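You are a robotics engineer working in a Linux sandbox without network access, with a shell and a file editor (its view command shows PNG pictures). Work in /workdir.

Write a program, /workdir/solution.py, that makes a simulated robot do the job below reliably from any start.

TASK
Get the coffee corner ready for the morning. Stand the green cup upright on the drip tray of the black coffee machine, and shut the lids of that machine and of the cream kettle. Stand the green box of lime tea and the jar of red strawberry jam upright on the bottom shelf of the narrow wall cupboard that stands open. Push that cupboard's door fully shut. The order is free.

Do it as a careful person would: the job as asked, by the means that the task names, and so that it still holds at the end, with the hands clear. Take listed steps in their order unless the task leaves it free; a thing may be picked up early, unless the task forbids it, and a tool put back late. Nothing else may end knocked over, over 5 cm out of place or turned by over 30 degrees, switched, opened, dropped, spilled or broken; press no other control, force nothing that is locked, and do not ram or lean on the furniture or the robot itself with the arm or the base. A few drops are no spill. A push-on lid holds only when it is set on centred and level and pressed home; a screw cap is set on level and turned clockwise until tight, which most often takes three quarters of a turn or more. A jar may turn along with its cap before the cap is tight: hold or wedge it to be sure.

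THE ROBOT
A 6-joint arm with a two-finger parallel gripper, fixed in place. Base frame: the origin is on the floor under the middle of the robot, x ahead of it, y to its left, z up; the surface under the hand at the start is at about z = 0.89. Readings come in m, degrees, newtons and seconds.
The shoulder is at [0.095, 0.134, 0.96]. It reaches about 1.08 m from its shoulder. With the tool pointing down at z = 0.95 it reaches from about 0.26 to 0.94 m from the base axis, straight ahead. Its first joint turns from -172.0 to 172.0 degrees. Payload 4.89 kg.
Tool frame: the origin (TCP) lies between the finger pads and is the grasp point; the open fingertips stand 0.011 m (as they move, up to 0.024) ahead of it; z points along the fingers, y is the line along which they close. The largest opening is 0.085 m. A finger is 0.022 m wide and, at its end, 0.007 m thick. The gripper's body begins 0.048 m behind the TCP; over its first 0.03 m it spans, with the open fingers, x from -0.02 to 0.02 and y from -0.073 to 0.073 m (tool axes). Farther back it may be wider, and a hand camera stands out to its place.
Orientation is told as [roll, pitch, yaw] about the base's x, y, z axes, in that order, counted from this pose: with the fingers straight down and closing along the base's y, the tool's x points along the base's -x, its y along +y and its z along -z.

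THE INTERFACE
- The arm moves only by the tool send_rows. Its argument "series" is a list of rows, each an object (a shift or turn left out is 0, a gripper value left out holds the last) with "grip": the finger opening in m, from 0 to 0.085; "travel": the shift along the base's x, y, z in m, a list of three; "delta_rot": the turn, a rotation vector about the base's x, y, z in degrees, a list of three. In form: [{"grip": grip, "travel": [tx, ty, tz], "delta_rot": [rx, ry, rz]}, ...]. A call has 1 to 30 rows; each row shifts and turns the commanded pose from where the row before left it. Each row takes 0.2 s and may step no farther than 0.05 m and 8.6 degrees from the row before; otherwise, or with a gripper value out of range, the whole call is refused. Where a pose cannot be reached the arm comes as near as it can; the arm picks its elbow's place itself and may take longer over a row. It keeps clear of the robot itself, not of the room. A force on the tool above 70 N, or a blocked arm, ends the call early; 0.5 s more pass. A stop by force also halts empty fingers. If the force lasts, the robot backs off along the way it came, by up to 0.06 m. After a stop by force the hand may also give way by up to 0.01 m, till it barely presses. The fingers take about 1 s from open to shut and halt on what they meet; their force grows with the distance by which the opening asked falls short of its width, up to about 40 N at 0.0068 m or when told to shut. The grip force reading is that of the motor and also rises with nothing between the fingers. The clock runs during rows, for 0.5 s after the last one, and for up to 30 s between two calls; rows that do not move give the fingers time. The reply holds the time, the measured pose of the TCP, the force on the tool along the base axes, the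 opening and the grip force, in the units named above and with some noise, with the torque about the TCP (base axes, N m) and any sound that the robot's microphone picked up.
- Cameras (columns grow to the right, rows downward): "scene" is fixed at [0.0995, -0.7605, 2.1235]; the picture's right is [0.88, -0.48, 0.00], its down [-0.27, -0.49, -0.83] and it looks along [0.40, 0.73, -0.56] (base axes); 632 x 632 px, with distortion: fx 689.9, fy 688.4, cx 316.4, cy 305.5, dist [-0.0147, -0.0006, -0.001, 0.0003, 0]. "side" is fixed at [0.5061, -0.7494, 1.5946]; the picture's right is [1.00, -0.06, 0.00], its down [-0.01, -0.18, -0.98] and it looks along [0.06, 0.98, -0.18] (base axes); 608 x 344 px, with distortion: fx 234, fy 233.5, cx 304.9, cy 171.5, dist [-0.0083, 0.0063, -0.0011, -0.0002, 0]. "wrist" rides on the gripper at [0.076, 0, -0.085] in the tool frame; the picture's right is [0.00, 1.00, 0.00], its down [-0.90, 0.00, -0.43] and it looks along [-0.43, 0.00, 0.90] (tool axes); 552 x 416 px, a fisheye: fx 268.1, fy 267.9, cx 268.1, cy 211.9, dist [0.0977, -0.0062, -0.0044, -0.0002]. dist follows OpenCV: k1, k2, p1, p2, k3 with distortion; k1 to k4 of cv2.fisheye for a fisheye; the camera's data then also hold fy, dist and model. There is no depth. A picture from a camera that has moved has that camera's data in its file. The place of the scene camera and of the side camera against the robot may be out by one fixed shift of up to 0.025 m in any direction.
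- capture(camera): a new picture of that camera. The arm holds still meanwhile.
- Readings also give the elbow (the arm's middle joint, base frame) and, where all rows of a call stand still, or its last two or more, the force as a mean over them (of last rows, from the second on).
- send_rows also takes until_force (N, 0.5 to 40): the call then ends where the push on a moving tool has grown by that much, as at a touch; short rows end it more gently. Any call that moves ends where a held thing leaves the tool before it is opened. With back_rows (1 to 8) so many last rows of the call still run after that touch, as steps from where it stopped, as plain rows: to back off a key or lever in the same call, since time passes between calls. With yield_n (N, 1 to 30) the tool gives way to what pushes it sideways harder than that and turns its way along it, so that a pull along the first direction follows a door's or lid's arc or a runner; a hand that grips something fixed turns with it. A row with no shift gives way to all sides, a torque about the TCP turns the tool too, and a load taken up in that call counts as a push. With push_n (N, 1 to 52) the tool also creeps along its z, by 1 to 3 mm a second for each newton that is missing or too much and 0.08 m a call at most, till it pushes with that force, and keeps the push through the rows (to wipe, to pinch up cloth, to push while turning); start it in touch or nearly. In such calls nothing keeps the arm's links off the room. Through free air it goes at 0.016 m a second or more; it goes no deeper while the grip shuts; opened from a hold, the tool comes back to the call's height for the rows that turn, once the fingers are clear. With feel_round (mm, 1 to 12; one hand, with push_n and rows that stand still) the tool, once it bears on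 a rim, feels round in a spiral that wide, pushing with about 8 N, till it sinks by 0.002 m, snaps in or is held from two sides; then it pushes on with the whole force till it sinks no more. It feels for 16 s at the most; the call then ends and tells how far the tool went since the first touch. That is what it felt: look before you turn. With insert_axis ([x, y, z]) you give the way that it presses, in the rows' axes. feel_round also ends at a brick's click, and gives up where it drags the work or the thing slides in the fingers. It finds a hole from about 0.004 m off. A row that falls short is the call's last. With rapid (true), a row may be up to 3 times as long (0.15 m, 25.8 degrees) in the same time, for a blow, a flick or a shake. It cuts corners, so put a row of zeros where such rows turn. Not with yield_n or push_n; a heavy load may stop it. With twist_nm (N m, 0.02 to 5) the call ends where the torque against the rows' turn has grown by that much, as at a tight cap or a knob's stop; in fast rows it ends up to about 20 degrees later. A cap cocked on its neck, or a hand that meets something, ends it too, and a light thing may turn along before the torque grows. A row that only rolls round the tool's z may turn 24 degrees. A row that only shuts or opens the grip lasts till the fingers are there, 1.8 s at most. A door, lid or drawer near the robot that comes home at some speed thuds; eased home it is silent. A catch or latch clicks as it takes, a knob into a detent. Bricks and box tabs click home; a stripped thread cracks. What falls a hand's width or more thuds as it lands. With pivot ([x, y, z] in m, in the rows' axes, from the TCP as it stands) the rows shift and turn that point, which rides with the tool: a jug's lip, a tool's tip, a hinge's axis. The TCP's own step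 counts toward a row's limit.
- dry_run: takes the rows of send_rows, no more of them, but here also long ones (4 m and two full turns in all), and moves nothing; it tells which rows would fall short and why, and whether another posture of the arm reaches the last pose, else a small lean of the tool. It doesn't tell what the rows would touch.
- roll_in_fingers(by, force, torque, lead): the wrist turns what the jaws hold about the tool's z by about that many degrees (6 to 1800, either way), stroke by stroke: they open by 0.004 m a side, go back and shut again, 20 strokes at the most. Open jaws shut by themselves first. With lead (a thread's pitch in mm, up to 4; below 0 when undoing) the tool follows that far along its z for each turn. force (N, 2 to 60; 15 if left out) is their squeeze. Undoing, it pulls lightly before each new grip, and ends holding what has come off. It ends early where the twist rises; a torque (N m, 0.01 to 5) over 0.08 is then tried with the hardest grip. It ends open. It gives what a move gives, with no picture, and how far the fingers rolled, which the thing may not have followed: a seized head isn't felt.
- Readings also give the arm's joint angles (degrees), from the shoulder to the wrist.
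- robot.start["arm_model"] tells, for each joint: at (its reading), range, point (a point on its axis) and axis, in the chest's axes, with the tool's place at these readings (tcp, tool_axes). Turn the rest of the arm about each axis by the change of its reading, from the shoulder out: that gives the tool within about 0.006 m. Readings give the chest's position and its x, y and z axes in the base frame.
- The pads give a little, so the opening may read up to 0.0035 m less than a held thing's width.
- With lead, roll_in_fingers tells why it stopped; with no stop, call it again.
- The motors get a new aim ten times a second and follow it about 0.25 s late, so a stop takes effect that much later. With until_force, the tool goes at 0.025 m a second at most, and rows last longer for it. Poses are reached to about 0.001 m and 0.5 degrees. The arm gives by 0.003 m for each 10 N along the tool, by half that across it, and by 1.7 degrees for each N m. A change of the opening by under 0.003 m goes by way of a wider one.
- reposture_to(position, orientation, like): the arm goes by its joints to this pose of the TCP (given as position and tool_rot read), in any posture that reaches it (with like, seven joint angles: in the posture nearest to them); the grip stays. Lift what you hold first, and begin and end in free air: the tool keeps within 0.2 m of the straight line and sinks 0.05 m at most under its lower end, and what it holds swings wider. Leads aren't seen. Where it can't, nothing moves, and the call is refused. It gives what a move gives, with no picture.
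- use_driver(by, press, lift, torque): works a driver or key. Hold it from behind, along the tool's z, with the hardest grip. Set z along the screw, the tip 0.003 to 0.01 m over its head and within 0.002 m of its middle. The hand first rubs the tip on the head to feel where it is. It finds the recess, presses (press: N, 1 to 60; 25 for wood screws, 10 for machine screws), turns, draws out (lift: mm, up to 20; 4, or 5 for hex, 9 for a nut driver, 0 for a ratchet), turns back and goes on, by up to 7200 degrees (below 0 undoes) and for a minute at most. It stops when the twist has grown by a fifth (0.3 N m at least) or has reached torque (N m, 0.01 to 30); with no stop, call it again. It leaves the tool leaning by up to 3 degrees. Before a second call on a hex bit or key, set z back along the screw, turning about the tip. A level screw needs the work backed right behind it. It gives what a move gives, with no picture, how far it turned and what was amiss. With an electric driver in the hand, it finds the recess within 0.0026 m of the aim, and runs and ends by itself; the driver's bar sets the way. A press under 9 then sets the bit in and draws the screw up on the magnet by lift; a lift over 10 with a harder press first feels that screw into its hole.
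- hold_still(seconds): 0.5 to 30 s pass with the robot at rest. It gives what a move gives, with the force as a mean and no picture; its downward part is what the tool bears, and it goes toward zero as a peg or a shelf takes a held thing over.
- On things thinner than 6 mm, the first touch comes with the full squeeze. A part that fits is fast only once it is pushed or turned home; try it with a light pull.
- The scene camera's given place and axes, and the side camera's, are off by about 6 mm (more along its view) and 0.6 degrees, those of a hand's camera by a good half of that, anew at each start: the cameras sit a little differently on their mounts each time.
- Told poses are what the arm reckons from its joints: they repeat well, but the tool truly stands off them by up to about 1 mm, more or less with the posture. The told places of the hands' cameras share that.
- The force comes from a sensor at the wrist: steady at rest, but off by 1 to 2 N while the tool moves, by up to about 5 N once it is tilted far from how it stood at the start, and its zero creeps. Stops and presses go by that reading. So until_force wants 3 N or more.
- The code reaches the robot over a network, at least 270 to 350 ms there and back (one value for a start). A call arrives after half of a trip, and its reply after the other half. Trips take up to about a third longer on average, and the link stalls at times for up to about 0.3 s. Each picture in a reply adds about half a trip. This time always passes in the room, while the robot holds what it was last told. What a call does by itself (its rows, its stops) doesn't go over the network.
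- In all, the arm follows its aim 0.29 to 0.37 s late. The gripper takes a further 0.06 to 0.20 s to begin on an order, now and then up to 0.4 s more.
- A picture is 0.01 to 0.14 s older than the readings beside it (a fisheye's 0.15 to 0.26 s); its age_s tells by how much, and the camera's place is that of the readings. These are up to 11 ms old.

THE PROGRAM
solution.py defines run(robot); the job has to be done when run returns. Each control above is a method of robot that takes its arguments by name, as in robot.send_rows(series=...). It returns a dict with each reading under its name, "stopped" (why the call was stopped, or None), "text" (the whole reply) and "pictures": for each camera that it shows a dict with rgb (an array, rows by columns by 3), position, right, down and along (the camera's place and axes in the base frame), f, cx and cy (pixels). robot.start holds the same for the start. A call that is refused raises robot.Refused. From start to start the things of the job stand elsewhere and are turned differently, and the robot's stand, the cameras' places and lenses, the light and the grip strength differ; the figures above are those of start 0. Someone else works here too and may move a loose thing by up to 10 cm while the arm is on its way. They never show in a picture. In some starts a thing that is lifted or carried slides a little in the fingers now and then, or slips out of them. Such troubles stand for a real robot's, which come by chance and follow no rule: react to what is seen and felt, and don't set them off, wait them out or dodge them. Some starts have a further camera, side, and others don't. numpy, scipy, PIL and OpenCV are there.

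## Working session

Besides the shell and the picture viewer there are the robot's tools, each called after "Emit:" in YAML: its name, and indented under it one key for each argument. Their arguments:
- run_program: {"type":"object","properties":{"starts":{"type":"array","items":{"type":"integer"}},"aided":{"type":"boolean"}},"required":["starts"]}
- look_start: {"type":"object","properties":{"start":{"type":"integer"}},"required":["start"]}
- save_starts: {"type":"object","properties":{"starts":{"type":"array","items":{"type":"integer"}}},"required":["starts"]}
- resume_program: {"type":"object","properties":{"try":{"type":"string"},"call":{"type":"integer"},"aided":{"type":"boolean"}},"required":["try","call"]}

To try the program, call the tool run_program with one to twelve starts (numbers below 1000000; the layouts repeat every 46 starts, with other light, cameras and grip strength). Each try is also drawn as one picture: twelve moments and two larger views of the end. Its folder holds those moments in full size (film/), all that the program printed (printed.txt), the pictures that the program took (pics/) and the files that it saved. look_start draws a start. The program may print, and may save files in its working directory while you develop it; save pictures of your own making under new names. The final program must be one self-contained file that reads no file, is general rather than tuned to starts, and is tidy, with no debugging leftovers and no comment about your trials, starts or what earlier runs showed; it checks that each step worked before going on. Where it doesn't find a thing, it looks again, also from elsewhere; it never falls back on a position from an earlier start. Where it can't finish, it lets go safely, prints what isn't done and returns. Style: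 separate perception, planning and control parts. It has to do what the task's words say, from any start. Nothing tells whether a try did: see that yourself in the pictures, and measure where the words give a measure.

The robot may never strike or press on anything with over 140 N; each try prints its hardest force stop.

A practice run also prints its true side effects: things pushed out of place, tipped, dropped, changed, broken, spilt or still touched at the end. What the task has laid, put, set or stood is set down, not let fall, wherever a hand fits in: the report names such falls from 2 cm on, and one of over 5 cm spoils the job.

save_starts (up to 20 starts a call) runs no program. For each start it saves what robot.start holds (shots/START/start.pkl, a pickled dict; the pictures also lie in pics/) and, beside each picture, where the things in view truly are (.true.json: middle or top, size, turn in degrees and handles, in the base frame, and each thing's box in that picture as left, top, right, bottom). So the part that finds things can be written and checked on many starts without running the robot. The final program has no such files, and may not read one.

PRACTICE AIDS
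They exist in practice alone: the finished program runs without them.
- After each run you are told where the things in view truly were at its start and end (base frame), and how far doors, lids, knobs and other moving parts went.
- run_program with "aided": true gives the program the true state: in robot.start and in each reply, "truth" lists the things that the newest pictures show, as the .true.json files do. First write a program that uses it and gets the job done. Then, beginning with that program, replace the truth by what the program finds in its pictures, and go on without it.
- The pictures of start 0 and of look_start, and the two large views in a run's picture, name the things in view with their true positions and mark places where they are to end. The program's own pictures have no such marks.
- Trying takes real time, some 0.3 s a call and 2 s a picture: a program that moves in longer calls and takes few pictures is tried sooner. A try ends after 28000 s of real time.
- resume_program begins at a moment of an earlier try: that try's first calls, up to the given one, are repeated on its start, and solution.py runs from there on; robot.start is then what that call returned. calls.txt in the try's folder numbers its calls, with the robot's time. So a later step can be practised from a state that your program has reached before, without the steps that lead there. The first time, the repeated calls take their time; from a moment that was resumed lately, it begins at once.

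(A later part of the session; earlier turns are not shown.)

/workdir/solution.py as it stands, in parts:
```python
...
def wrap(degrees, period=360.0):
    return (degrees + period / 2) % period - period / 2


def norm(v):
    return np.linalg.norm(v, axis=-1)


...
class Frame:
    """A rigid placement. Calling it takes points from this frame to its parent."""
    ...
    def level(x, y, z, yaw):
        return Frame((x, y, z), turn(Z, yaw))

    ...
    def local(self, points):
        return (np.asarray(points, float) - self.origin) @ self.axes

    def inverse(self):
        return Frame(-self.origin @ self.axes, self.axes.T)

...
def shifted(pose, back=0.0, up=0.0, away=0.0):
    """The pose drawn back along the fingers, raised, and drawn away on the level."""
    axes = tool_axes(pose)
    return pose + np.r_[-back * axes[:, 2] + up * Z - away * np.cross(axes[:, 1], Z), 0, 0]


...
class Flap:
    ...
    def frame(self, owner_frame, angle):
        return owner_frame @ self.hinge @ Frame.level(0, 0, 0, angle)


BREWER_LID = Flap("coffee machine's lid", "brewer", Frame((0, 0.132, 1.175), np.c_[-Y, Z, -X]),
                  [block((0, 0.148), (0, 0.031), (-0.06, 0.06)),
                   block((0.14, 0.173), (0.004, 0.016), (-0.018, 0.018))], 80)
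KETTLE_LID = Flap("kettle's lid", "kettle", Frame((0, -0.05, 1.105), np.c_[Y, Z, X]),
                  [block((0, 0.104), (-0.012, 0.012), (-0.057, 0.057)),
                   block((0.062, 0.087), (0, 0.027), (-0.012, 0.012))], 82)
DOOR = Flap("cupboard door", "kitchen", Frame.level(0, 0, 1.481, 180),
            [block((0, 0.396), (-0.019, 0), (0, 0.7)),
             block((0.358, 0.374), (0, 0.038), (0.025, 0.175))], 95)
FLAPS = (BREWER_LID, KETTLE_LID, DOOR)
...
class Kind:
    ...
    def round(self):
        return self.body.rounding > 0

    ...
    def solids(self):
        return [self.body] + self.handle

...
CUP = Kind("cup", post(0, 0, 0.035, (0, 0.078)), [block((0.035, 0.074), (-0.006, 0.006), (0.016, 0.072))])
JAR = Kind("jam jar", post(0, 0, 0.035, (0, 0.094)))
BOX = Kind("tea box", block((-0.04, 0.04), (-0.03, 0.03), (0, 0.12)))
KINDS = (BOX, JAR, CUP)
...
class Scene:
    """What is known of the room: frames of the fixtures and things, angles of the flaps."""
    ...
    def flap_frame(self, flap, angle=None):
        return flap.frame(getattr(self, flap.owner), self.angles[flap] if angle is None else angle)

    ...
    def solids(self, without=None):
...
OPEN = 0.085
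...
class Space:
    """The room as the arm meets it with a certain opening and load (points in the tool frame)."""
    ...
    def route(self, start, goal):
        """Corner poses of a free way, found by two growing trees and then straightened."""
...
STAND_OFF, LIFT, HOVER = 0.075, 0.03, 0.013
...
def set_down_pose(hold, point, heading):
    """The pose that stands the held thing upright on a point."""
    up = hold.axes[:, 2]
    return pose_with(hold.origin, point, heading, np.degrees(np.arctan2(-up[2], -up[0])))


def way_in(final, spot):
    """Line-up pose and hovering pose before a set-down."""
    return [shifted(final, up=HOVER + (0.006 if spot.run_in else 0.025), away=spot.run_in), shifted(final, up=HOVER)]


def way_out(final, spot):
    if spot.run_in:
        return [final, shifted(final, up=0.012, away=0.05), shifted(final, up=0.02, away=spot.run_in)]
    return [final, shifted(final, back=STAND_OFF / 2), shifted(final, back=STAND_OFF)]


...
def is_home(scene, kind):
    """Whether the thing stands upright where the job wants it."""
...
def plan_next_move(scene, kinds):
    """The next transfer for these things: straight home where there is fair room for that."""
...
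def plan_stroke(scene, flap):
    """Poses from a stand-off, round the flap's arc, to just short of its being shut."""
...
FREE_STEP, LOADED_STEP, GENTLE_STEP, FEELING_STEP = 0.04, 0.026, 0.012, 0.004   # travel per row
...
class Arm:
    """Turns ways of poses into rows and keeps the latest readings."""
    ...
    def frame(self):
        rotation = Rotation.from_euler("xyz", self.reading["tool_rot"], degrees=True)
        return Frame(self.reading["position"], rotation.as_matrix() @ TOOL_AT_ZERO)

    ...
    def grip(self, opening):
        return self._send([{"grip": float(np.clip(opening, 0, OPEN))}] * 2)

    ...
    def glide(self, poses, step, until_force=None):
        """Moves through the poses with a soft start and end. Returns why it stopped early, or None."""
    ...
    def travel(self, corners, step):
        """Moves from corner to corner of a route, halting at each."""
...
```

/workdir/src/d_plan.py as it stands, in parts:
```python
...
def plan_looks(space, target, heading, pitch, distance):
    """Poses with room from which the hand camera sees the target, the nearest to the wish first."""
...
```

```bash
cd /workdir; cat > dev/spy.py <<'EOF'


import pickle,sys,time
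SPYNAMES=('coffee cup','jam jar','lime tea box')
class Spy:
    def __init__(s,r):
        s.r=r;s.start=r.start;s.Refused=r.Refused;s.n=0;s.last=r.start;s.f=open('log.pkl','wb');s.t=open('calls.log','w');s.tag='start';s.keep(r.start);s.seen={}
    def keep(s,r):
        for cam,p in r['pictures'].items():
            p=dict(p);p['rgb']=cv2.imencode('.png',p['rgb'])[1]
            pickle.dump(dict(n=s.n,tag=s.tag,cam=cam,pic=p,truth=r.get('truth'),reading={k:v for k,v in s.last.items() if k not in('pictures','truth')}),s.f);s.f.flush()
    def say(s,*a): print(*a,file=s.t,flush=True)
    def __getattr__(s,name):
        def call(**kw):
            r=getattr(s.r,name)(**kw);s.n+=1
            f=sys._getframe(1);names=[]
            while f and f.f_code.co_name!='run': names.append(f.f_code.co_name);f=f.f_back
            where='>'.join(names[::-1])
            if name!='capture':
                s.last=r
                extra=[l for l in r['text'].split('\n') if l.split(':')[0] not in ('clock','position','tool_rot','wrist_force','moment','opening','grip_force','joint angles','elbow','chest position','chest axes','mean force',"joints allow a turn about the tool's z of") and not l.startswith('stopped')]
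                s.say(f"  #{s.n} {r['clock']} {where} {len(kw.get('series',[]))}r uf={kw.get('until_force')} p={r['position']} F={r['wrist_force']} o={r['opening']} g={r['grip_force']} {(r['stopped'] or '').split(';')[0]} {extra or ''}")
            else:
                if 'truth' not in r: s.tag=where
                s.keep(r);s.say(f"  #{s.n} capture {kw['camera']} {s.tag}")
            for t in r.get('truth') or []:
                if t['name'] in SPYNAMES:
                    a=Arm(s);a.reading=s.last;c=np.array(t['centre']);rel=a.frame.local(c)
                    if t['name'] in s.seen and norm(c-s.seen[t['name']][0])>0.002 and norm(rel-s.seen[t['name']][1])>0.002:
                        s.say('     TRUTH',t['name'],c,'moved',c-s.seen[t['name']][0],'in hand',rel.round(4),'was',s.seen[t['name']][1].round(4),'tilt',t['tilt'],'foot',t['foot_top_z'][0])
                    s.seen[t['name']]=c,rel
            return r
        return call
EOF
cat > dev/aided2.py <<'EOF'

NAMES={CUP:'coffee cup',JAR:'jam jar',BOX:'lime tea box',BREWER_LID:'coffee brewer lid',KETTLE_LID:'kettle lid',DOOR:'narrow wall cupboard door'}
SURVEY=[((-0.3,-0.13,0.89),80,80,0.37),((-0.2,0.08,1.08),85,35,0.40),((-0.25,0.08,1.12),35,30,0.38),((-0.14,-0.05,1.5),65,-25,0.40)]
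def run(robot):
    np.set_printoptions(precision=4,suppress=True,linewidth=200)
    robot=Spy(robot);arm=Arm(robot);say=robot.say
    things=lambda t:{x['name']:x for x in t}
    T=things(robot.start['truth'])
    yaw=T['coffee brewer cup tray']['yaw']+6 if 'coffee brewer cup tray' in T else T['narrow wall cupboard bottom shelf']['yaw']
    K=Frame.level(*T['narrow wall cupboard door']['pivot'][:2],0,yaw)
    sc=Scene(K,K@Frame.level(-0.301,0.023,0,-6),K@Frame.level(-0.106,0.087,0,-10)@Frame((0,0.05,0)),{BREWER_LID:75,KETTLE_LID:75,DOOR:90})
    lying=set()
    def look(tag,cam='wrist'):
        robot.tag=tag
        r=robot.capture(camera=cam);T=things(r['truth'])
        for k in KINDS:
            if NAMES[k] in T:
                t=T[NAMES[k]];sc.things[k]=Frame.level(*t['centre'][:2],t['foot_top_z'][0],t['yaw'])@Frame((-0.0195*(k is CUP),0,0))
                if t['tilt']>30 or t['centre'][2]<0.8: lying.add(k)
        for f in FLAPS:
            if NAMES[f] in T: sc.angles[f]=T[NAMES[f]]['now']
    def go(p,step=FREE_STEP,space=None):
        return arm.travel((space or Space(sc.solids(),arm.opening)).route(arm.pose,p),step)
    def view(tag,target,h,p,d):
        for pose in plan_looks(Space(sc.solids(),arm.opening),K(target),K.yaw+h,p,d)[:4]:
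            try: go(pose);break
            except Failed as e: say('look failed',e)
        say('view',tag,K.local(pose[:3]),wrap(pose[3]-K.yaw),pose[4]);look(tag)
    def lost(k):
        print('LOST',k.name);look('lost '+k.name);look('lost','scene');arm.grip(OPEN);arm.glide([shifted(arm.pose,back=0.06)],GENTLE_STEP);look('lost2 '+k.name)
    for i,v in enumerate(SURVEY): view(f'survey{i}',*v)
    for n in range(9):
      try:
        kinds=[k for k in KINDS if not is_home(sc,k) and k not in lying]
        if not kinds:break
        if n: view('over',*SURVEY[0])
        p=plan_next_move(sc,kinds)
        if p is None: print('NO PLAN');break
        k=p.kind;say('PLAN',k.name,p.grasp,p.spot.point,p.heading,p.room)
        f0=sc.things[k]
        go(shifted(p.grasp,back=STAND_OFF));look('pre '+k.name)
        if norm(sc.things[k].origin-f0.origin)>0.003: print('MOVED',k.name);continue
        arm.glide([p.grasp],GENTLE_STEP,6);arm.grip(0.0575 if k is BOX else 0)
        look('gripped '+k.name);hold=arm.frame.inverse()@sc.things[k]
        if arm.glide([shifted(p.grasp,up=LIFT)],GENTLE_STEP): lost(k);continue
        look('lifted '+k.name)
        fin=set_down_pose(hold,p.spot.point,p.heading);a,b=way_in(fin,p.spot)
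        if go(a,LOADED_STEP,Space(sc.solids(without=k),arm.opening,hold(k.hull))): lost(k);continue
        sc.things[k]=arm.frame@hold;look('held '+k.name);hold=arm.frame.inverse()@sc.things[k]
        if norm(hold.origin)>0.13: lost(k);continue
        fin=set_down_pose(hold,p.spot.point,p.heading);a,b=way_in(fin,p.spot)
        arm.glide([a,b],GENTLE_STEP,8);look('hover '+k.name)
        arm.glide([shifted(fin,up=-0.008)],0.002,3.5);say('touch',arm.pose[:3]-fin[:3])
        sc.things[k]=arm.frame@hold
        arm.grip(OPEN);arm.glide(way_out(arm.pose,p.spot)[1:],GENTLE_STEP);look('placed '+k.name)
      except Failed as e: print('FAILED',e);arm.grip(OPEN);break
    for f in FLAPS+(DOOR,):
        say('FLAP',f.name,sc.angles[f]);st,w=plan_stroke(sc,f)
        arm.grip(st.opening);go(w[0]);look('flap0 '+f.name)
        arm.glide(w[1:2],GENTLE_STEP,8)
        if arm.glide(w[2:],GENTLE_STEP,12): print('ARC STOP',f.name)
        n=sc.flap_frame(f,st.angles[1]).axes[:,1]
        if st.angles[1]==0:
            arm.glide([w[-1]-np.r_[0.025*n,0,0]],0.002,10);say('press',(arm.pose[:3]-w[-1,:3])@n)
        sc.angles[f]=st.angles[1]
        arm.glide([w[-1]+np.r_[0.012*n,0,0]],GENTLE_STEP);arm.glide([shifted(arm.pose,back=0.05)],GENTLE_STEP);arm.grip(OPEN);look('after '+f.name)
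        if f is DOOR: view('door',*SURVEY[3])
    view('end1',*SURVEY[1]);view('end2',*SURVEY[2]);look('end','scene')
EOF
cat src/*.py dev/spy.py dev/aided2.py > solution.py; python3 -c "import solution"
```

```text
(no output)
```

Emit:
run_program:
  starts: [4,5,7,8,10,13,15,18,19,22,23,30]
  aided: true

```text
start 4: the program ran to its end; ended at 342 s after 134 calls; force stops 0; side effects: none; picture: runs/006_start4/film.png
truly, at the start (base frame, m): coffee brewer lid middle [0.731, 0.361, 1.251], turned to 75.0 degrees (shut 0.0, open 80.0); kettle lid middle [0.826, 0.195, 1.161], turned to 75.0 degrees (shut 0.0, open 82.0); jam jar middle [0.627, -0.06, 0.937], turned 59.0 degrees; narrow wall cupboard bottom shelf top [0.812, 0.317, 1.497], turned -45.0 degrees; lime tea box middle [0.673, 0.034, 0.95], turned 121.0 degrees; coffee cup middle [0.369, 0.182, 0.929], turned 149.0 degrees; coffee brewer cup tray top [0.63, 0.28, 0.912], turned -51.0 degrees; narrow wall cupboard door middle [0.679, -0.083, 1.828], turned to 90.0 degrees (shut 0.0, open 95.0); coffee brewer cup button middle [0.636, 0.251, 1.13], slid to -0.0 (shut 0.0, open 0.002); coffee brewer power button middle [0.603, 0.292, 1.13], slid to -0.0 (shut 0.0, open 0.002); coffee brewer middle [0.701, 0.338, 1.031], turned -51.0 degrees
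truly, at the end (base frame, m): coffee brewer lid middle [0.675, 0.317, 1.192], turned to -0.0 degrees (shut 0.0, open 80.0); kettle lid middle [0.861, 0.22, 1.105], turned to -0.0 degrees (shut 0.0, open 82.0); narrow wall cupboard bottom shelf top [0.812, 0.317, 1.497], turned -45.0 degrees; coffee cup middle [0.626, 0.3, 0.951], turned 98.0 degrees; coffee brewer cup tray top [0.63, 0.28, 0.912], turned -51.0 degrees; narrow wall cupboard door middle [0.692, 0.197, 1.828], turned to -0.0 degrees (shut 0.0, open 95.0); coffee brewer power button middle [0.603, 0.292, 1.13], slid to -0.0 (shut 0.0, open 0.002); coffee brewer cup button middle [0.636, 0.251, 1.13], slid to -0.0 (shut 0.0, open 0.002); coffee brewer middle [0.701, 0.338, 1.031], turned -51.0 degrees; brewer water tank middle [0.778, 0.4, 1.012], turned -51.0 degrees
truly, parts that move: coffee brewer lid turns from 0 (shut) to 80 (open) degrees: 75 at the start, -0 to 75 on the way, -0 at the end; kettle lid turns from 0 (shut) to 82 (open) degrees: 75 at the start, -0 to 75 on the way, -0 at the end; narrow wall cupboard door turns from 0 (shut) to 95 (open) degrees: 90 at the start, 0 to 90 on the way, -0 at the end; coffee brewer cup button slides from 0 (shut) to 2 (open) mm: -0 at the start, -0 to -0 on the way, -0 at the end; coffee brewer power button slides from 0 (shut) to 2 (open) mm: -0 at the start, -0 to -0 on the way, -0 at the end; kettle switch turns from 0 (shut) to 14 (open) degrees: 0 at the start, 0 to 0 on the way, 0 at the end; dishwasher start button slides from 0 (shut) to 2 (open) mm: -0 at the start, -0 to -0 on the way, -0 at the end; oven mode dial turns from 0 (shut) to 270 (open) degrees: 0 at the start, 0 to 0 on the way, 0 at the end

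start 5: the program crashed; ended at 166 s after 61 calls; force stops 0; side effects: coffee cup x100 is still touched; coffee cup was let fall 3 cm into its place; picture: runs/006_start5/film.png
truly, at the start (base frame, m): coffee brewer lid middle [0.311, 0.722, 1.251], turned to 75.0 degrees (shut 0.0, open 80.0); kettle lid middle [0.496, 0.672, 1.161], turned to 75.0 degrees (shut 0.0, open 82.0); jam jar middle [0.375, 0.396, 0.937], turned 54.0 degrees; narrow wall cupboard bottom shelf top [0.4, 0.749, 1.497], turned 0.0 degrees; lime tea box middle [0.554, 0.402, 0.95], turned 57.0 degrees; coffee cup middle [0.055, 0.49, 0.929], turned 33.0 degrees; coffee brewer cup tray top [0.297, 0.593, 0.912], turned -6.0 degrees; narrow wall cupboard door middle [0.589, 0.372, 1.828], turned to 90.0 degrees (shut 0.0, open 95.0)
truly, at the end (base frame, m): coffee brewer lid middle [0.311, 0.722, 1.251], turned to 75.0 degrees (shut 0.0, open 80.0); kettle lid middle [0.496, 0.672, 1.161], turned to 75.0 degrees (shut 0.0, open 82.0); jam jar middle [0.329, 0.66, 1.544], turned 37.0 degrees; narrow wall cupboard bottom shelf top [0.4, 0.749, 1.497], turned 0.0 degrees; lime tea box middle [0.453, 0.665, 1.557], turned 61.0 degrees; coffee cup middle [0.051, 0.494, 0.929], turned 56.0 degrees; coffee brewer cup tray top [0.297, 0.593, 0.912], turned -6.0 degrees; narrow wall cupboard door middle [0.589, 0.372, 1.828], turned to 90.0 degrees (shut 0.0, open 95.0); coffee brewer power button middle [0.27, 0.583, 1.13], slid to -0.0 (shut 0.0, open 0.002); dishwasher program dial middle [-0.132, 0.289, 0.777], turned to 0.0 degrees (shut 0.0, open 240.0); coffee brewer middle [0.307, 0.685, 1.031], turned -6.0 degrees; coffee brewer cup button middle [0.322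, 0.577, 1.13], slid to -0.0 (shut 0.0, open 0.002); brewer water tank middle [0.317, 0.782, 1.012], turned -6.0 degrees; kettle switch middle [0.398, 0.68, 0.928], turned to 0.0 degrees (shut 0.0, open 14.0)
truly, parts that move: coffee brewer lid turns from 0 (shut) to 80 (open) degrees: 75 at the start, 75 to 75 on the way, 75 at the end; kettle lid turns from 0 (shut) to 82 (open) degrees: 75 at the start, 75 to 75 on the way, 75 at the end; narrow wall cupboard door turns from 0 (shut) to 95 (open) degrees: 90 at the start, 90 to 90 on the way, 90 at the end; coffee brewer cup button slides from 0 (shut) to 2 (open) mm: -0 at the start, -0 to -0 on the way, -0 at the end; coffee brewer power button slides from 0 (shut) to 2 (open) mm: -0 at the start, -0 to -0 on the way, -0 at the end; kettle switch turns from 0 (shut) to 14 (open) degrees: 0 at the start, 0 to 0 on the way, 0 at the end; dishwasher start button slides from 0 (shut) to 2 (open) mm: -0 at the start, -0 to -0 on the way, -0 at the end; oven mode dial turns from 0 (shut) to 270 (open) degrees: 0 at the start, 0 to 0 on the way, 0 at the end
FAILED no free way for the arm
Traceback (most recent call last):
  File "solution.py", line 869, in run
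    arm.grip(st.opening);go(w[0]);look('flap0 '+f.name)
                         ~~^^^^^^
  File "solution.py", line 833, in go
    return arm.travel((space or Space(sc.solids(),arm.opening)).route(arm.pose,p),step)
                      ~~~~~~~~~~~~~~~~~~~~~~~~~~~~~~~~~~~~~~~~~~~~~~~^^^^^^^^^^^^
  File "solution.py", line 422, in route
    raise Failed("no free way for the arm")
<run_path>.Failed: no free way for the arm

start 7: the program crashed; ended at 56 s after 19 calls; force stops 0; side effects: jam jar x79 is still touched; picture: runs/006_start7/film.png
truly, at the start (base frame, m): coffee brewer lid middle [0.695, 0.397, 1.251], turned to 75.0 degrees (shut 0.0, open 80.0); kettle lid middle [0.79, 0.231, 1.161], turned to 75.0 degrees (shut 0.0, open 82.0); jam jar middle [0.401, 0.308, 0.937], turned -145.0 degrees; lime tea box middle [0.561, 0.061, 0.95], turned 159.0 degrees; coffee cup middle [0.36, 0.176, 0.929], turned -58.0 degrees; coffee brewer cup tray top [0.595, 0.315, 0.912], turned -51.0 degrees; narrow wall cupboard door middle [0.644, -0.048, 1.828], turned to 90.0 degrees (shut 0.0, open 95.0); coffee brewer cup button middle [0.601, 0.287, 1.13], slid to -0.0 (shut 0.0, open 0.002); coffee brewer power button middle [0.568, 0.327, 1.13], slid to -0.0 (shut 0.0, open 0.002); coffee brewer middle [0.666, 0.373, 1.031], turned -51.0 degrees; kettle middle [0.802, 0.24, 1.004], turned -145.0 degrees; kettle switch middle [0.727, 0.305, 0.928], turned to 0.0 degrees (shut 0.0, open 14.0)
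truly, at the end (base frame, m): coffee brewer lid middle [0.695, 0.397, 1.251], turned to 75.0 degrees (shut 0.0, open 80.0); kettle lid middle [0.79, 0.231, 1.161], turned to 75.0 degrees (shut 0.0, open 82.0); jam jar middle [0.402, 0.308, 0.937], turned -141.0 degrees; lime tea box middle [0.561, 0.061, 0.95], turned 159.0 degrees; coffee cup middle [0.36, 0.176, 0.929], turned -58.0 degrees; coffee brewer cup tray top [0.595, 0.315, 0.912], turned -51.0 degrees; narrow wall cupboard door middle [0.644, -0.048, 1.828], turned to 90.0 degrees (shut 0.0, open 95.0); coffee brewer power button middle [0.568, 0.327, 1.13], slid to -0.0 (shut 0.0, open 0.002); coffee brewer cup button middle [0.601, 0.287, 1.13], slid to -0.0 (shut 0.0, open 0.002); coffee brewer middle [0.666, 0.373, 1.031], turned -51.0 degrees; kettle switch middle [0.727, 0.305, 0.928], turned to 0.0 degrees (shut 0.0, open 14.0); brewer water tank middle [0.742, 0.435, 1.012], turned -51.0 degrees; kettle middle [0.802, 0.24, 1.004], turned -145.0 degrees; kettle base middle [0.828, 0.258, 0.901], turned -145.0 degrees
truly, parts that move: coffee brewer lid turns from 0 (shut) to 80 (open) degrees: 75 at the start, 75 to 75 on the way, 75 at the end; kettle lid turns from 0 (shut) to 82 (open) degrees: 75 at the start, 75 to 75 on the way, 75 at the end; narrow wall cupboard door turns from 0 (shut) to 95 (open) degrees: 90 at the start, 90 to 90 on the way, 90 at the end; coffee brewer cup button slides from 0 (shut) to 2 (open) mm: -0 at the start, -0 to -0 on the way, -0 at the end; coffee brewer power button slides from 0 (shut) to 2 (open) mm: -0 at the start, -0 to -0 on the way, -0 at the end; kettle switch turns from 0 (shut) to 14 (open) degrees: 0 at the start, 0 to 0 on the way, 0 at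 the end
FAILED no free way for the arm
Traceback (most recent call last):
  File "solution.py", line 869, in run
    arm.grip(st.opening);go(w[0]);look('flap0 '+f.name)
                         ~~^^^^^^
  File "solution.py", line 833, in go
    return arm.travel((space or Space(sc.solids(),arm.opening)).route(arm.pose,p),step)
                      ~~~~~~~~~~~~~~~~~~~~~~~~~~~~~~~~~~~~~~~~~~~~~~~^^^^^^^^^^^^
  File "solution.py", line 422, in route
    raise Failed("no free way for the arm")
<run_path>.Failed: no free way for the arm

start 8: the program crashed; ended at 150 s after 53 calls; force stops 0; side effects: coffee cup x100 is still touched; coffee cup was let fall 3 cm into its place; picture: runs/006_start8/film.png
truly, at the start (base frame, m): coffee brewer lid middle [0.766, 0.326, 1.251], turned to 75.0 degrees (shut 0.0, open 80.0); kettle lid middle [0.861, 0.16, 1.161], turned to 75.0 degrees (shut 0.0, open 82.0); jam jar middle [0.592, 0.032, 0.937], turned 57.0 degrees; narrow wall cupboard bottom shelf top [0.848, 0.282, 1.497], turned -45.0 degrees; lime tea box middle [0.785, -0.018, 0.95], turned 56.0 degrees; coffee cup middle [0.532, 0.135, 0.929], turned -171.0 degrees; coffee brewer cup tray top [0.665, 0.245, 0.912], turned -51.0 degrees; narrow wall cupboard door middle [0.715, -0.118, 1.828], turned to 90.0 degrees (shut 0.0, open 95.0); coffee brewer power button middle [0.639, 0.256, 1.13], slid to -0.0 (shut 0.0, open 0.002); coffee brewer cup button middle [0.671, 0.216, 1.13], slid to -0.0 (shut 0.0, open 0.002); coffee brewer middle [0.737, 0.303, 1.031], turned -51.0 degrees
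truly, at the end (base frame, m): coffee brewer lid middle [0.766, 0.326, 1.251], turned to 75.0 degrees (shut 0.0, open 80.0); kettle lid middle [0.861, 0.16, 1.161], turned to 75.0 degrees (shut 0.0, open 82.0); jam jar middle [0.592, 0.032, 0.937], turned 57.0 degrees; lime tea box middle [0.805, 0.208, 1.557], turned 18.0 degrees; coffee cup middle [0.526, 0.134, 0.929], turned -131.0 degrees; coffee brewer cup tray top [0.665, 0.245, 0.912], turned -51.0 degrees; narrow wall cupboard door middle [0.715, -0.118, 1.828], turned to 90.0 degrees (shut 0.0, open 95.0); coffee brewer middle [0.737, 0.303, 1.031], turned -51.0 degrees; kettle switch middle [0.798, 0.234, 0.928], turned to 0.0 degrees (shut 0.0, open 14.0); kettle middle [0.873, 0.169, 1.004], turned -145.0 degrees; brewer water tank middle [0.813, 0.364, 1.012], turned -51.0 degrees; kettle base middle [0.899, 0.187, 0.901], turned -145.0 degrees
truly, parts that move: coffee brewer lid turns from 0 (shut) to 80 (open) degrees: 75 at the start, 75 to 75 on the way, 75 at the end; kettle lid turns from 0 (shut) to 82 (open) degrees: 75 at the start, 75 to 75 on the way, 75 at the end; narrow wall cupboard door turns from 0 (shut) to 95 (open) degrees: 90 at the start, 90 to 90 on the way, 90 at the end; coffee brewer power button slides from 0 (shut) to 2 (open) mm: -0 at the start, -0 to -0 on the way, -0 at the end; coffee brewer cup button slides from 0 (shut) to 2 (open) mm: -0 at the start, -0 to -0 on the way, -0 at the end; kettle switch turns from 0 (shut) to 14 (open) degrees: 0 at the start, 0 to 0 on the way, 0 at the end; oven mode dial turns from 0 (shut) to 270 (open) degrees: 0 at the start, 0 to 0 on the way, 0 at the end
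FAILED no free way for the arm
Traceback (most recent call last):
  File "solution.py", line 869, in run
    arm.grip(st.opening);go(w[0]);look('flap0 '+f.name)
                         ~~^^^^^^
  File "solution.py", line 833, in go
    return arm.travel((space or Space(sc.solids(),arm.opening)).route(arm.pose,p),step)
                      ~~~~~~~~~~~~~~~~~~~~~~~~~~~~~~~~~~~~~~~~~~~~~~~^^^^^^^^^^^^
  File "solution.py", line 422, in route
    raise Failed("no free way for the arm")
<run_path>.Failed: no free way for the arm

start 10: the program crashed; ended at 166 s after 62 calls; force stops 0; side effects: none; picture: runs/006_start10/film.png
truly, at the start (base frame, m): coffee brewer lid middle [0.801, 0.291, 1.251], turned to 75.0 degrees (shut 0.0, open 80.0); kettle lid middle [0.896, 0.125, 1.161], turned to 75.0 degrees (shut 0.0, open 82.0); jam jar middle [0.537, 0.042, 0.937], turned 25.0 degrees; narrow wall cupboard bottom shelf top [0.883, 0.247, 1.497], turned -45.0 degrees; lime tea box middle [0.721, -0.098, 0.95], turned -37.0 degrees; coffee cup middle [0.416, 0.246, 0.929], turned 147.0 degrees; coffee brewer cup tray top [0.701, 0.209, 0.912], turned -51.0 degrees; narrow wall cupboard door middle [0.75, -0.154, 1.828], turned to 90.0 degrees (shut 0.0, open 95.0); coffee brewer power button middle [0.674, 0.221, 1.13], slid to -0.0 (shut 0.0, open 0.002); coffee brewer cup button middle [0.707, 0.181, 1.13], slid to -0.0 (shut 0.0, open 0.002); coffee brewer middle [0.772, 0.267, 1.031], turned -51.0 degrees; brewer water tank middle [0.848, 0.329, 1.012], turned -51.0 degrees; kettle switch middle [0.833, 0.199, 0.928], turned to 0.0 degrees (shut 0.0, open 14.0)
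truly, at the end (base frame, m): coffee brewer lid middle [0.801, 0.291, 1.251], turned to 75.0 degrees (shut 0.0, open 80.0); kettle lid middle [0.896, 0.125, 1.161], turned to 75.0 degrees (shut 0.0, open 82.0); jam jar middle [0.837, 0.168, 1.544], turned -27.0 degrees; narrow wall cupboard bottom shelf top [0.883, 0.247, 1.497], turned -45.0 degrees; lime tea box middle [0.762, 0.249, 1.557], turned 44.0 degrees; coffee cup middle [0.699, 0.229, 0.951], turned 96.0 degrees; coffee brewer cup tray top [0.701, 0.209, 0.912], turned -51.0 degrees; narrow wall cupboard door middle [0.75, -0.154, 1.828], turned to 90.0 degrees (shut 0.0, open 95.0); coffee brewer cup button middle [0.707, 0.181, 1.13], slid to -0.0 (shut 0.0, open 0.002); coffee brewer power button middle [0.674, 0.221, 1.13], slid to -0.0 (shut 0.0, open 0.002); coffee brewer middle [0.772, 0.267, 1.031], turned -51.0 degrees; kettle switch middle [0.833, 0.199, 0.928], turned to 0.0 degrees (shut 0.0, open 14.0); kettle middle [0.908, 0.134, 1.004], turned -145.0 degrees; brewer water tank middle [0.848, 0.329, 1.012], turned -51.0 degrees; kettle base middle [0.934, 0.152, 0.901], turned -145.0 degrees; dishwasher start button middle [0.385, 0.107, 0.771], slid to -0.0 (shut 0.0, open 0.002)
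truly, parts that move: coffee brewer lid turns from 0 (shut) to 80 (open) degrees: 75 at the start, 75 to 75 on the way, 75 at the end; kettle lid turns from 0 (shut) to 82 (open) degrees: 75 at the start, 75 to 75 on the way, 75 at the end; narrow wall cupboard door turns from 0 (shut) to 95 (open) degrees: 90 at the start, 90 to 90 on the way, 90 at the end; coffee brewer power button slides from 0 (shut) to 2 (open) mm: -0 at the start, -0 to -0 on the way, -0 at the end; coffee brewer cup button slides from 0 (shut) to 2 (open) mm: -0 at the start, -0 to -0 on the way, -0 at the end; kettle switch turns from 0 (shut) to 14 (open) degrees: 0 at the start, 0 to 0 on the way, 0 at the end; dishwasher start button slides from 0 (shut) to 2 (open) mm: -0 at the start, -0 to -0 on the way, -0 at the end; dishwasher program dial turns from 0 (shut) to 240 (open) degrees: 0 at the start, 0 to 0 on the way, 0 at the end
Traceback (most recent call last):
  File "solution.py", line 869, in run
    arm.grip(st.opening);go(w[0]);look('flap0 '+f.name)
                         ~~^^^^^^
  File "solution.py", line 833, in go
    return arm.travel((space or Space(sc.solids(),arm.opening)).route(arm.pose,p),step)
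                      ~~~~~~~~~~~~~~~~~~~~~~~~~~~~~~~~~~~~~~~~~~~~~~~^^^^^^^^^^^^
  File "solution.py", line 422, in route
    raise Failed("no free way for the arm")
<run_path>.Failed: no free way for the arm

start 13: the program crashed; ended at 190 s after 72 calls; force stops 0; side effects: coffee cup x100 is still touched; coffee cup was let fall 3 cm into its place; picture: runs/006_start13/film.png
truly, at the start (base frame, m): coffee brewer lid middle [0.695, 0.397, 1.251], turned to 75.0 degrees (shut 0.0, open 80.0); kettle lid middle [0.79, 0.231, 1.161], turned to 75.0 degrees (shut 0.0, open 82.0); jam jar middle [0.416, 0.133, 0.937], turned 112.0 degrees; narrow wall cupboard bottom shelf top [0.777, 0.353, 1.497], turned -45.0 degrees; lime tea box middle [0.671, 0.066, 0.95], turned 46.0 degrees; coffee cup middle [0.349, 0.428, 0.929], turned -162.0 degrees; coffee brewer cup tray top [0.595, 0.315, 0.912], turned -51.0 degrees; narrow wall cupboard door middle [0.644, -0.048, 1.828], turned to 90.0 degrees (shut 0.0, open 95.0); coffee brewer cup button middle [0.601, 0.287, 1.13], slid to -0.0 (shut 0.0, open 0.002); coffee brewer power button middle [0.568, 0.327, 1.13], slid to -0.0 (shut 0.0, open 0.002); coffee brewer middle [0.666, 0.373, 1.031], turned -51.0 degrees; kettle middle [0.802, 0.24, 1.004], turned -145.0 degrees; kettle switch middle [0.727, 0.305, 0.928], turned to 0.0 degrees (shut 0.0, open 14.0)
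truly, at the end (base frame, m): coffee brewer lid middle [0.695, 0.397, 1.251], turned to 75.0 degrees (shut 0.0, open 80.0); kettle lid middle [0.79, 0.231, 1.161], turned to 75.0 degrees (shut 0.0, open 82.0); jam jar middle [0.665, 0.34, 1.544], turned 73.0 degrees; lime tea box middle [0.756, 0.255, 1.557], turned 32.0 degrees; coffee cup middle [0.348, 0.383, 0.929], turned -134.0 degrees; coffee brewer cup tray top [0.595, 0.315, 0.912], turned -51.0 degrees; narrow wall cupboard door middle [0.644, -0.048, 1.828], turned to 90.0 degrees (shut 0.0, open 95.0); coffee brewer middle [0.666, 0.373, 1.031], turned -51.0 degrees; dishwasher program dial middle [0.075, 0.404, 0.777], turned to 0.0 degrees (shut 0.0, open 240.0); kettle switch middle [0.727, 0.305, 0.928], turned to 0.0 degrees (shut 0.0, open 14.0); brewer water tank middle [0.742, 0.435, 1.012], turned -51.0 degrees
truly, parts that move: coffee brewer lid turns from 0 (shut) to 80 (open) degrees: 75 at the start, 75 to 75 on the way, 75 at the end; kettle lid turns from 0 (shut) to 82 (open) degrees: 75 at the start, 75 to 75 on the way, 75 at the end; narrow wall cupboard door turns from 0 (shut) to 95 (open) degrees: 90 at the start, 90 to 90 on the way, 90 at the end; coffee brewer cup button slides from 0 (shut) to 2 (open) mm: -0 at the start, -0 to -0 on the way, -0 at the end; coffee brewer power button slides from 0 (shut) to 2 (open) mm: -0 at the start, -0 to -0 on the way, -0 at the end; kettle switch turns from 0 (shut) to 14 (open) degrees: 0 at the start, 0 to 0 on the way, 0 at the end; oven mode dial turns from 0 (shut) to 270 (open) degrees: 0 at the start, 0 to 0 on the way, 0 at the end; dishwasher start button slides from 0 (shut) to 2 (open) mm: -0 at the start, -0 to -0 on the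 way, -0 at the end
FAILED no free way for the arm
Traceback (most recent call last):
  File "solution.py", line 869, in run
    arm.grip(st.opening);go(w[0]);look('flap0 '+f.name)
                         ~~^^^^^^
  File "solution.py", line 833, in go
    return arm.travel((space or Space(sc.solids(),arm.opening)).route(arm.pose,p),step)
                      ~~~~~~~~~~~~~~~~~~~~~~~~~~~~~~~~~~~~~~~~~~~~~~~^^^^^^^^^^^^
  File "solution.py", line 422, in route
    raise Failed("no free way for the arm")
<run_path>.Failed: no free way for the arm

start 15: the program crashed; ended at 158 s after 54 calls; force stops 0; side effects: coffee cup x100 is still touched; coffee cup was let fall 3 cm into its place; picture: runs/006_start15/film.png
truly, at the start (base frame, m): coffee brewer lid middle [0.695, 0.397, 1.251], turned to 75.0 degrees (shut 0.0, open 80.0); kettle lid middle [0.79, 0.231, 1.161], turned to 75.0 degrees (shut 0.0, open 82.0); jam jar middle [0.614, -0.065, 0.937], turned 113.0 degrees; lime tea box middle [0.689, 0.072, 0.95], turned 164.0 degrees; coffee cup middle [0.431, 0.253, 0.929], turned -86.0 degrees; coffee brewer cup tray top [0.595, 0.315, 0.912], turned -51.0 degrees; narrow wall cupboard door middle [0.644, -0.048, 1.828], turned to 90.0 degrees (shut 0.0, open 95.0); coffee brewer cup button middle [0.601, 0.287, 1.13], slid to -0.0 (shut 0.0, open 0.002); coffee brewer power button middle [0.568, 0.327, 1.13], slid to -0.0 (shut 0.0, open 0.002); coffee brewer middle [0.666, 0.373, 1.031], turned -51.0 degrees; kettle middle [0.802, 0.24, 1.004], turned -145.0 degrees; kettle switch middle [0.727, 0.305, 0.928], turned to 0.0 degrees (shut 0.0, open 14.0)
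truly, at the end (base frame, m): coffee brewer lid middle [0.695, 0.397, 1.251], turned to 75.0 degrees (shut 0.0, open 80.0); kettle lid middle [0.79, 0.231, 1.161], turned to 75.0 degrees (shut 0.0, open 82.0); jam jar middle [0.645, 0.359, 1.544], turned -151.0 degrees; lime tea box middle [0.755, 0.255, 1.557], turned -149.0 degrees; coffee cup middle [0.429, 0.257, 0.929], turned -87.0 degrees; coffee brewer cup tray top [0.595, 0.315, 0.912], turned -51.0 degrees; narrow wall cupboard door middle [0.644, -0.048, 1.828], turned to 90.0 degrees (shut 0.0, open 95.0); coffee brewer middle [0.666, 0.373, 1.031], turned -51.0 degrees; kettle switch middle [0.727, 0.305, 0.928], turned to 0.0 degrees (shut 0.0, open 14.0); brewer water tank middle [0.742, 0.435, 1.012], turned -51.0 degrees; kettle middle [0.802, 0.24, 1.004], turned -145.0 degrees; kettle base middle [0.828, 0.258, 0.901], turned -145.0 degrees
truly, parts that move: coffee brewer lid turns from 0 (shut) to 80 (open) degrees: 75 at the start, 75 to 75 on the way, 75 at the end; kettle lid turns from 0 (shut) to 82 (open) degrees: 75 at the start, 75 to 75 on the way, 75 at the end; narrow wall cupboard door turns from 0 (shut) to 95 (open) degrees: 90 at the start, 90 to 90 on the way, 90 at the end; coffee brewer cup button slides from 0 (shut) to 2 (open) mm: -0 at the start, -0 to -0 on the way, -0 at the end; coffee brewer power button slides from 0 (shut) to 2 (open) mm: -0 at the start, -0 to -0 on the way, -0 at the end; kettle switch turns from 0 (shut) to 14 (open) degrees: 0 at the start, 0 to 0 on the way, 0 at the end
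FAILED no free way for the arm
Traceback (most recent call last):
  File "solution.py", line 869, in run
    arm.grip(st.opening);go(w[0]);look('flap0 '+f.name)
                         ~~^^^^^^
  File "solution.py", line 833, in go
    return arm.travel((space or Space(sc.solids(),arm.opening)).route(arm.pose,p),step)
                      ~~~~~~~~~~~~~~~~~~~~~~~~~~~~~~~~~~~~~~~~~~~~~~~^^^^^^^^^^^^
  File "solution.py", line 422, in route
    raise Failed("no free way for the arm")
<run_path>.Failed: no free way for the arm

start 18: the program crashed; ended at 157 s after 53 calls; force stops 0; side effects: coffee cup x100 is still touched; picture: runs/006_start18/film.png
truly, at the start (base frame, m): coffee brewer lid middle [0.731, 0.291, 1.251], turned to 75.0 degrees (shut 0.0, open 80.0); kettle lid middle [0.826, 0.125, 1.161], turned to 75.0 degrees (shut 0.0, open 82.0); jam jar middle [0.439, 0.081, 0.937], turned 92.0 degrees; narrow wall cupboard bottom shelf top [0.813, 0.247, 1.497], turned -45.0 degrees; lime tea box middle [0.707, -0.105, 0.95], turned 28.0 degrees; coffee cup middle [0.417, 0.278, 0.929], turned -103.0 degrees; coffee brewer cup tray top [0.63, 0.209, 0.912], turned -51.0 degrees; narrow wall cupboard door middle [0.679, -0.154, 1.828], turned to 90.0 degrees (shut 0.0, open 95.0); coffee brewer power button middle [0.603, 0.221, 1.13], slid to -0.0 (shut 0.0, open 0.002); coffee brewer cup button middle [0.636, 0.181, 1.13], slid to -0.0 (shut 0.0, open 0.002); coffee brewer middle [0.702, 0.267, 1.031], turned -51.0 degrees
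truly, at the end (base frame, m): coffee brewer lid middle [0.731, 0.291, 1.251], turned to 75.0 degrees (shut 0.0, open 80.0); kettle lid middle [0.826, 0.125, 1.161], turned to 75.0 degrees (shut 0.0, open 82.0); jam jar middle [0.699, 0.234, 1.544], turned 60.0 degrees; narrow wall cupboard bottom shelf top [0.813, 0.247, 1.497], turned -45.0 degrees; lime tea box middle [0.79, 0.151, 1.557], turned 24.0 degrees; coffee cup middle [0.408, 0.286, 0.929], turned -127.0 degrees; coffee brewer cup tray top [0.63, 0.209, 0.912], turned -51.0 degrees; narrow wall cupboard door middle [0.679, -0.154, 1.828], turned to 90.0 degrees (shut 0.0, open 95.0); coffee brewer power button middle [0.603, 0.221, 1.13], slid to -0.0 (shut 0.0, open 0.002); coffee brewer middle [0.702, 0.267, 1.031], turned -51.0 degrees; coffee brewer cup button middle [0.636, 0.181, 1.13], slid to -0.0 (shut 0.0, open 0.002); dishwasher start button middle [0.315, 0.107, 0.771], slid to -0.0 (shut 0.0, open 0.002); brewer water tank middle [0.778, 0.329, 1.012], turned -51.0 degrees; kettle switch middle [0.763, 0.199, 0.928], turned to 0.0 degrees (shut 0.0, open 14.0); dishwasher program dial middle [0.111, 0.298, 0.777], turned to 0.0 degrees (shut 0.0, open 240.0); dishwasher power button middle [0.076, 0.346, 0.771], slid to -0.0 (shut 0.0, open 0.002)
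truly, parts that move: coffee brewer lid turns from 0 (shut) to 80 (open) degrees: 75 at the start, 75 to 75 on the way, 75 at the end; kettle lid turns from 0 (shut) to 82 (open) degrees: 75 at the start, 75 to 75 on the way, 75 at the end; narrow wall cupboard door turns from 0 (shut) to 95 (open) degrees: 90 at the start, 90 to 90 on the way, 90 at the end; coffee brewer power button slides from 0 (shut) to 2 (open) mm: -0 at the start, -0 to -0 on the way, -0 at the end; coffee brewer cup button slides from 0 (shut) to 2 (open) mm: -0 at the start, -0 to -0 on the way, -0 at the end; kettle switch turns from 0 (shut) to 14 (open) degrees: 0 at the start, 0 to 0 on the way, 0 at the end; dishwasher start button slides from 0 (shut) to 2 (open) mm: -0 at the start, -0 to -0 on the way, -0 at the end; dishwasher program dial turns from 0 (shut) to 240 (open) degrees: 0 at the start, 0 to 0 on the way, 0 at the end
FAILED no free way for the arm
Traceback (most recent call last):
  File "solution.py", line 869, in run
    arm.grip(st.opening);go(w[0]);look('flap0 '+f.name)
                         ~~^^^^^^
  File "solution.py", line 833, in go
    return arm.travel((space or Space(sc.solids(),arm.opening)).route(arm.pose,p),step)
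                      ~~~~~~~~~~~~~~~~~~~~~~~~~~~~~~~~~~~~~~~~~~~~~~~^^^^^^^^^^^^
  File "solution.py", line 422, in route
    raise Failed("no free way for the arm")
<run_path>.Failed: no free way for the arm

start 19: the program crashed; ended at 173 s after 61 calls; force stops 0; side effects: coffee cup x100 is still touched; coffee cup was let fall 3 cm into its place; picture: runs/006_start19/film.png
truly, at the start (base frame, m): coffee brewer lid middle [0.66, 0.362, 1.251], turned to 75.0 degrees (shut 0.0, open 80.0); kettle lid middle [0.755, 0.195, 1.161], turned to 75.0 degrees (shut 0.0, open 82.0); jam jar middle [0.485, 0.161, 0.937], turned 163.0 degrees; narrow wall cupboard bottom shelf top [0.742, 0.318, 1.497], turned -45.0 degrees; lime tea box middle [0.505, -0.031, 0.95], turned -125.0 degrees; coffee cup middle [0.35, 0.239, 0.929], turned -49.0 degrees; coffee brewer cup tray top [0.559, 0.28, 0.912], turned -51.0 degrees; narrow wall cupboard door middle [0.609, -0.083, 1.828], turned to 90.0 degrees (shut 0.0, open 95.0); coffee brewer cup button middle [0.565, 0.251, 1.13], slid to -0.0 (shut 0.0, open 0.002); coffee brewer power button middle [0.533, 0.292, 1.13], slid to -0.0 (shut 0.0, open 0.002); coffee brewer middle [0.631, 0.338, 1.031], turned -51.0 degrees; kettle middle [0.767, 0.204, 1.004], turned -145.0 degrees; kettle switch middle [0.692, 0.27, 0.928], turned to 0.0 degrees (shut 0.0, open 14.0)
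truly, at the end (base frame, m): coffee brewer lid middle [0.66, 0.362, 1.251], turned to 75.0 degrees (shut 0.0, open 80.0); kettle lid middle [0.755, 0.195, 1.161], turned to 75.0 degrees (shut 0.0, open 82.0); jam jar middle [0.628, 0.306, 1.544], turned 136.0 degrees; lime tea box middle [0.72, 0.222, 1.557], turned -135.0 degrees; coffee cup middle [0.35, 0.246, 0.929], turned -47.0 degrees; coffee brewer cup tray top [0.559, 0.28, 0.912], turned -51.0 degrees; narrow wall cupboard door middle [0.609, -0.083, 1.828], turned to 90.0 degrees (shut 0.0, open 95.0); coffee brewer cup button middle [0.565, 0.251, 1.13], slid to -0.0 (shut 0.0, open 0.002); coffee brewer middle [0.631, 0.338, 1.031], turned -51.0 degrees; kettle switch middle [0.692, 0.27, 0.928], turned to 0.0 degrees (shut 0.0, open 14.0); dishwasher program dial middle [0.04, 0.368, 0.777], turned to 0.0 degrees (shut 0.0, open 240.0); brewer water tank middle [0.707, 0.4, 1.012], turned -51.0 degrees; kettle middle [0.767, 0.204, 1.004], turned -145.0 degrees
truly, parts that move: coffee brewer lid turns from 0 (shut) to 80 (open) degrees: 75 at the start, 75 to 75 on the way, 75 at the end; kettle lid turns from 0 (shut) to 82 (open) degrees: 75 at the start, 75 to 75 on the way, 75 at the end; narrow wall cupboard door turns from 0 (shut) to 95 (open) degrees: 90 at the start, 90 to 90 on the way, 90 at the end; coffee brewer cup button slides from 0 (shut) to 2 (open) mm: -0 at the start, -0 to -0 on the way, -0 at the end; coffee brewer power button slides from 0 (shut) to 2 (open) mm: -0 at the start, -0 to -0 on the way, -0 at the end; kettle switch turns from 0 (shut) to 14 (open) degrees: 0 at the start, 0 to 0 on the way, 0 at the end; oven mode dial turns from 0 (shut) to 270 (open) degrees: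 0 at the start, 0 to 0 on the way, 0 at the end; dishwasher start button slides from 0 (shut) to 2 (open) mm: -0 at the start, -0 to -0 on the way, -0 at the end
MOVED jam jar
FAILED no free way for the arm
Traceback (most recent call last):
  File "solution.py", line 869, in run
    arm.grip(st.opening);go(w[0]);look('flap0 '+f.name)
                         ~~^^^^^^
  File "solution.py", line 833, in go
    return arm.travel((space or Space(sc.solids(),arm.opening)).route(arm.pose,p),step)
                      ~~~~~~~~~~~~~~~~~~~~~~~~~~~~~~~~~~~~~~~~~~~~~~~^^^^^^^^^^^^
  File "solution.py", line 422, in route
    raise Failed("no free way for the arm")
<run_path>.Failed: no free way for the arm

start 22: the program crashed; ended at 161 s after 59 calls; force stops 0; side effects: coffee cup x100 is still touched; picture: runs/006_start22/film.png
truly, at the start (base frame, m): coffee brewer lid middle [0.731, 0.361, 1.251], turned to 75.0 degrees (shut 0.0, open 80.0); kettle lid middle [0.826, 0.195, 1.161], turned to 75.0 degrees (shut 0.0, open 82.0); jam jar middle [0.594, -0.105, 0.937], turned 134.0 degrees; narrow wall cupboard bottom shelf top [0.812, 0.317, 1.497], turned -45.0 degrees; lime tea box middle [0.617, 0.105, 0.95], turned -134.0 degrees; coffee cup middle [0.258, 0.281, 0.929], turned -139.0 degrees; coffee brewer cup tray top [0.63, 0.28, 0.912], turned -51.0 degrees; narrow wall cupboard door middle [0.679, -0.083, 1.828], turned to 90.0 degrees (shut 0.0, open 95.0); coffee brewer cup button middle [0.636, 0.251, 1.13], slid to -0.0 (shut 0.0, open 0.002); coffee brewer power button middle [0.603, 0.292, 1.13], slid to -0.0 (shut 0.0, open 0.002); coffee brewer middle [0.701, 0.338, 1.031], turned -51.0 degrees
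truly, at the end (base frame, m): coffee brewer lid middle [0.731, 0.361, 1.251], turned to 75.0 degrees (shut 0.0, open 80.0); kettle lid middle [0.826, 0.195, 1.161], turned to 75.0 degrees (shut 0.0, open 82.0); jam jar middle [0.699, 0.306, 1.544], turned -139.0 degrees; narrow wall cupboard bottom shelf top [0.812, 0.317, 1.497], turned -45.0 degrees; lime tea box middle [0.79, 0.221, 1.557], turned -163.0 degrees; coffee cup middle [0.258, 0.282, 0.929], turned -139.0 degrees; coffee brewer cup tray top [0.63, 0.28, 0.912], turned -51.0 degrees; narrow wall cupboard door middle [0.679, -0.083, 1.828], turned to 90.0 degrees (shut 0.0, open 95.0); dishwasher start button middle [0.314, 0.177, 0.771], slid to -0.0 (shut 0.0, open 0.002); dishwasher program dial middle [0.111, 0.368, 0.777], turned to 0.0 degrees (shut 0.0, open 240.0); dishwasher power button middle [0.075, 0.416, 0.771], slid to -0.0 (shut 0.0, open 0.002); coffee brewer power button middle [0.603, 0.292, 1.13], slid to -0.0 (shut 0.0, open 0.002); coffee brewer cup button middle [0.636, 0.251, 1.13], slid to -0.0 (shut 0.0, open 0.002); coffee brewer middle [0.701, 0.338, 1.031], turned -51.0 degrees
truly, parts that move: coffee brewer lid turns from 0 (shut) to 80 (open) degrees: 75 at the start, 75 to 75 on the way, 75 at the end; kettle lid turns from 0 (shut) to 82 (open) degrees: 75 at the start, 75 to 75 on the way, 75 at the end; narrow wall cupboard door turns from 0 (shut) to 95 (open) degrees: 90 at the start, 90 to 90 on the way, 90 at the end; coffee brewer cup button slides from 0 (shut) to 2 (open) mm: -0 at the start, -0 to -0 on the way, -0 at the end; coffee brewer power button slides from 0 (shut) to 2 (open) mm: -0 at the start, -0 to -0 on the way, -0 at the end; kettle switch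 turns from 0 (shut) to 14 (open) degrees: 0 at the start, 0 to 0 on the way, 0 at the end; dishwasher start button slides from 0 (shut) to 2 (open) mm: -0 at the start, -0 to -0 on the way, -0 at the end; dishwasher program dial turns from 0 (shut) to 240 (open) degrees: 0 at the start, 0 to 0 on the way, 0 at the end
FAILED no free way for the arm
Traceback (most recent call last):
  File "solution.py", line 869, in run
    arm.grip(st.opening);go(w[0]);look('flap0 '+f.name)
                         ~~^^^^^^
  File "solution.py", line 833, in go
    return arm.travel((space or Space(sc.solids(),arm.opening)).route(arm.pose,p),step)
                      ~~~~~~~~~~~~~~~~~~~~~~~~~~~~~~~~~~~~~~~~~~~~~~~^^^^^^^^^^^^
  File "solution.py", line 422, in route
    raise Failed("no free way for the arm")
<run_path>.Failed: no free way for the arm

start 23: the program ran to its end; ended at 398 s after 148 calls; force stops 0; side effects: none; picture: runs/006_start23/film.png
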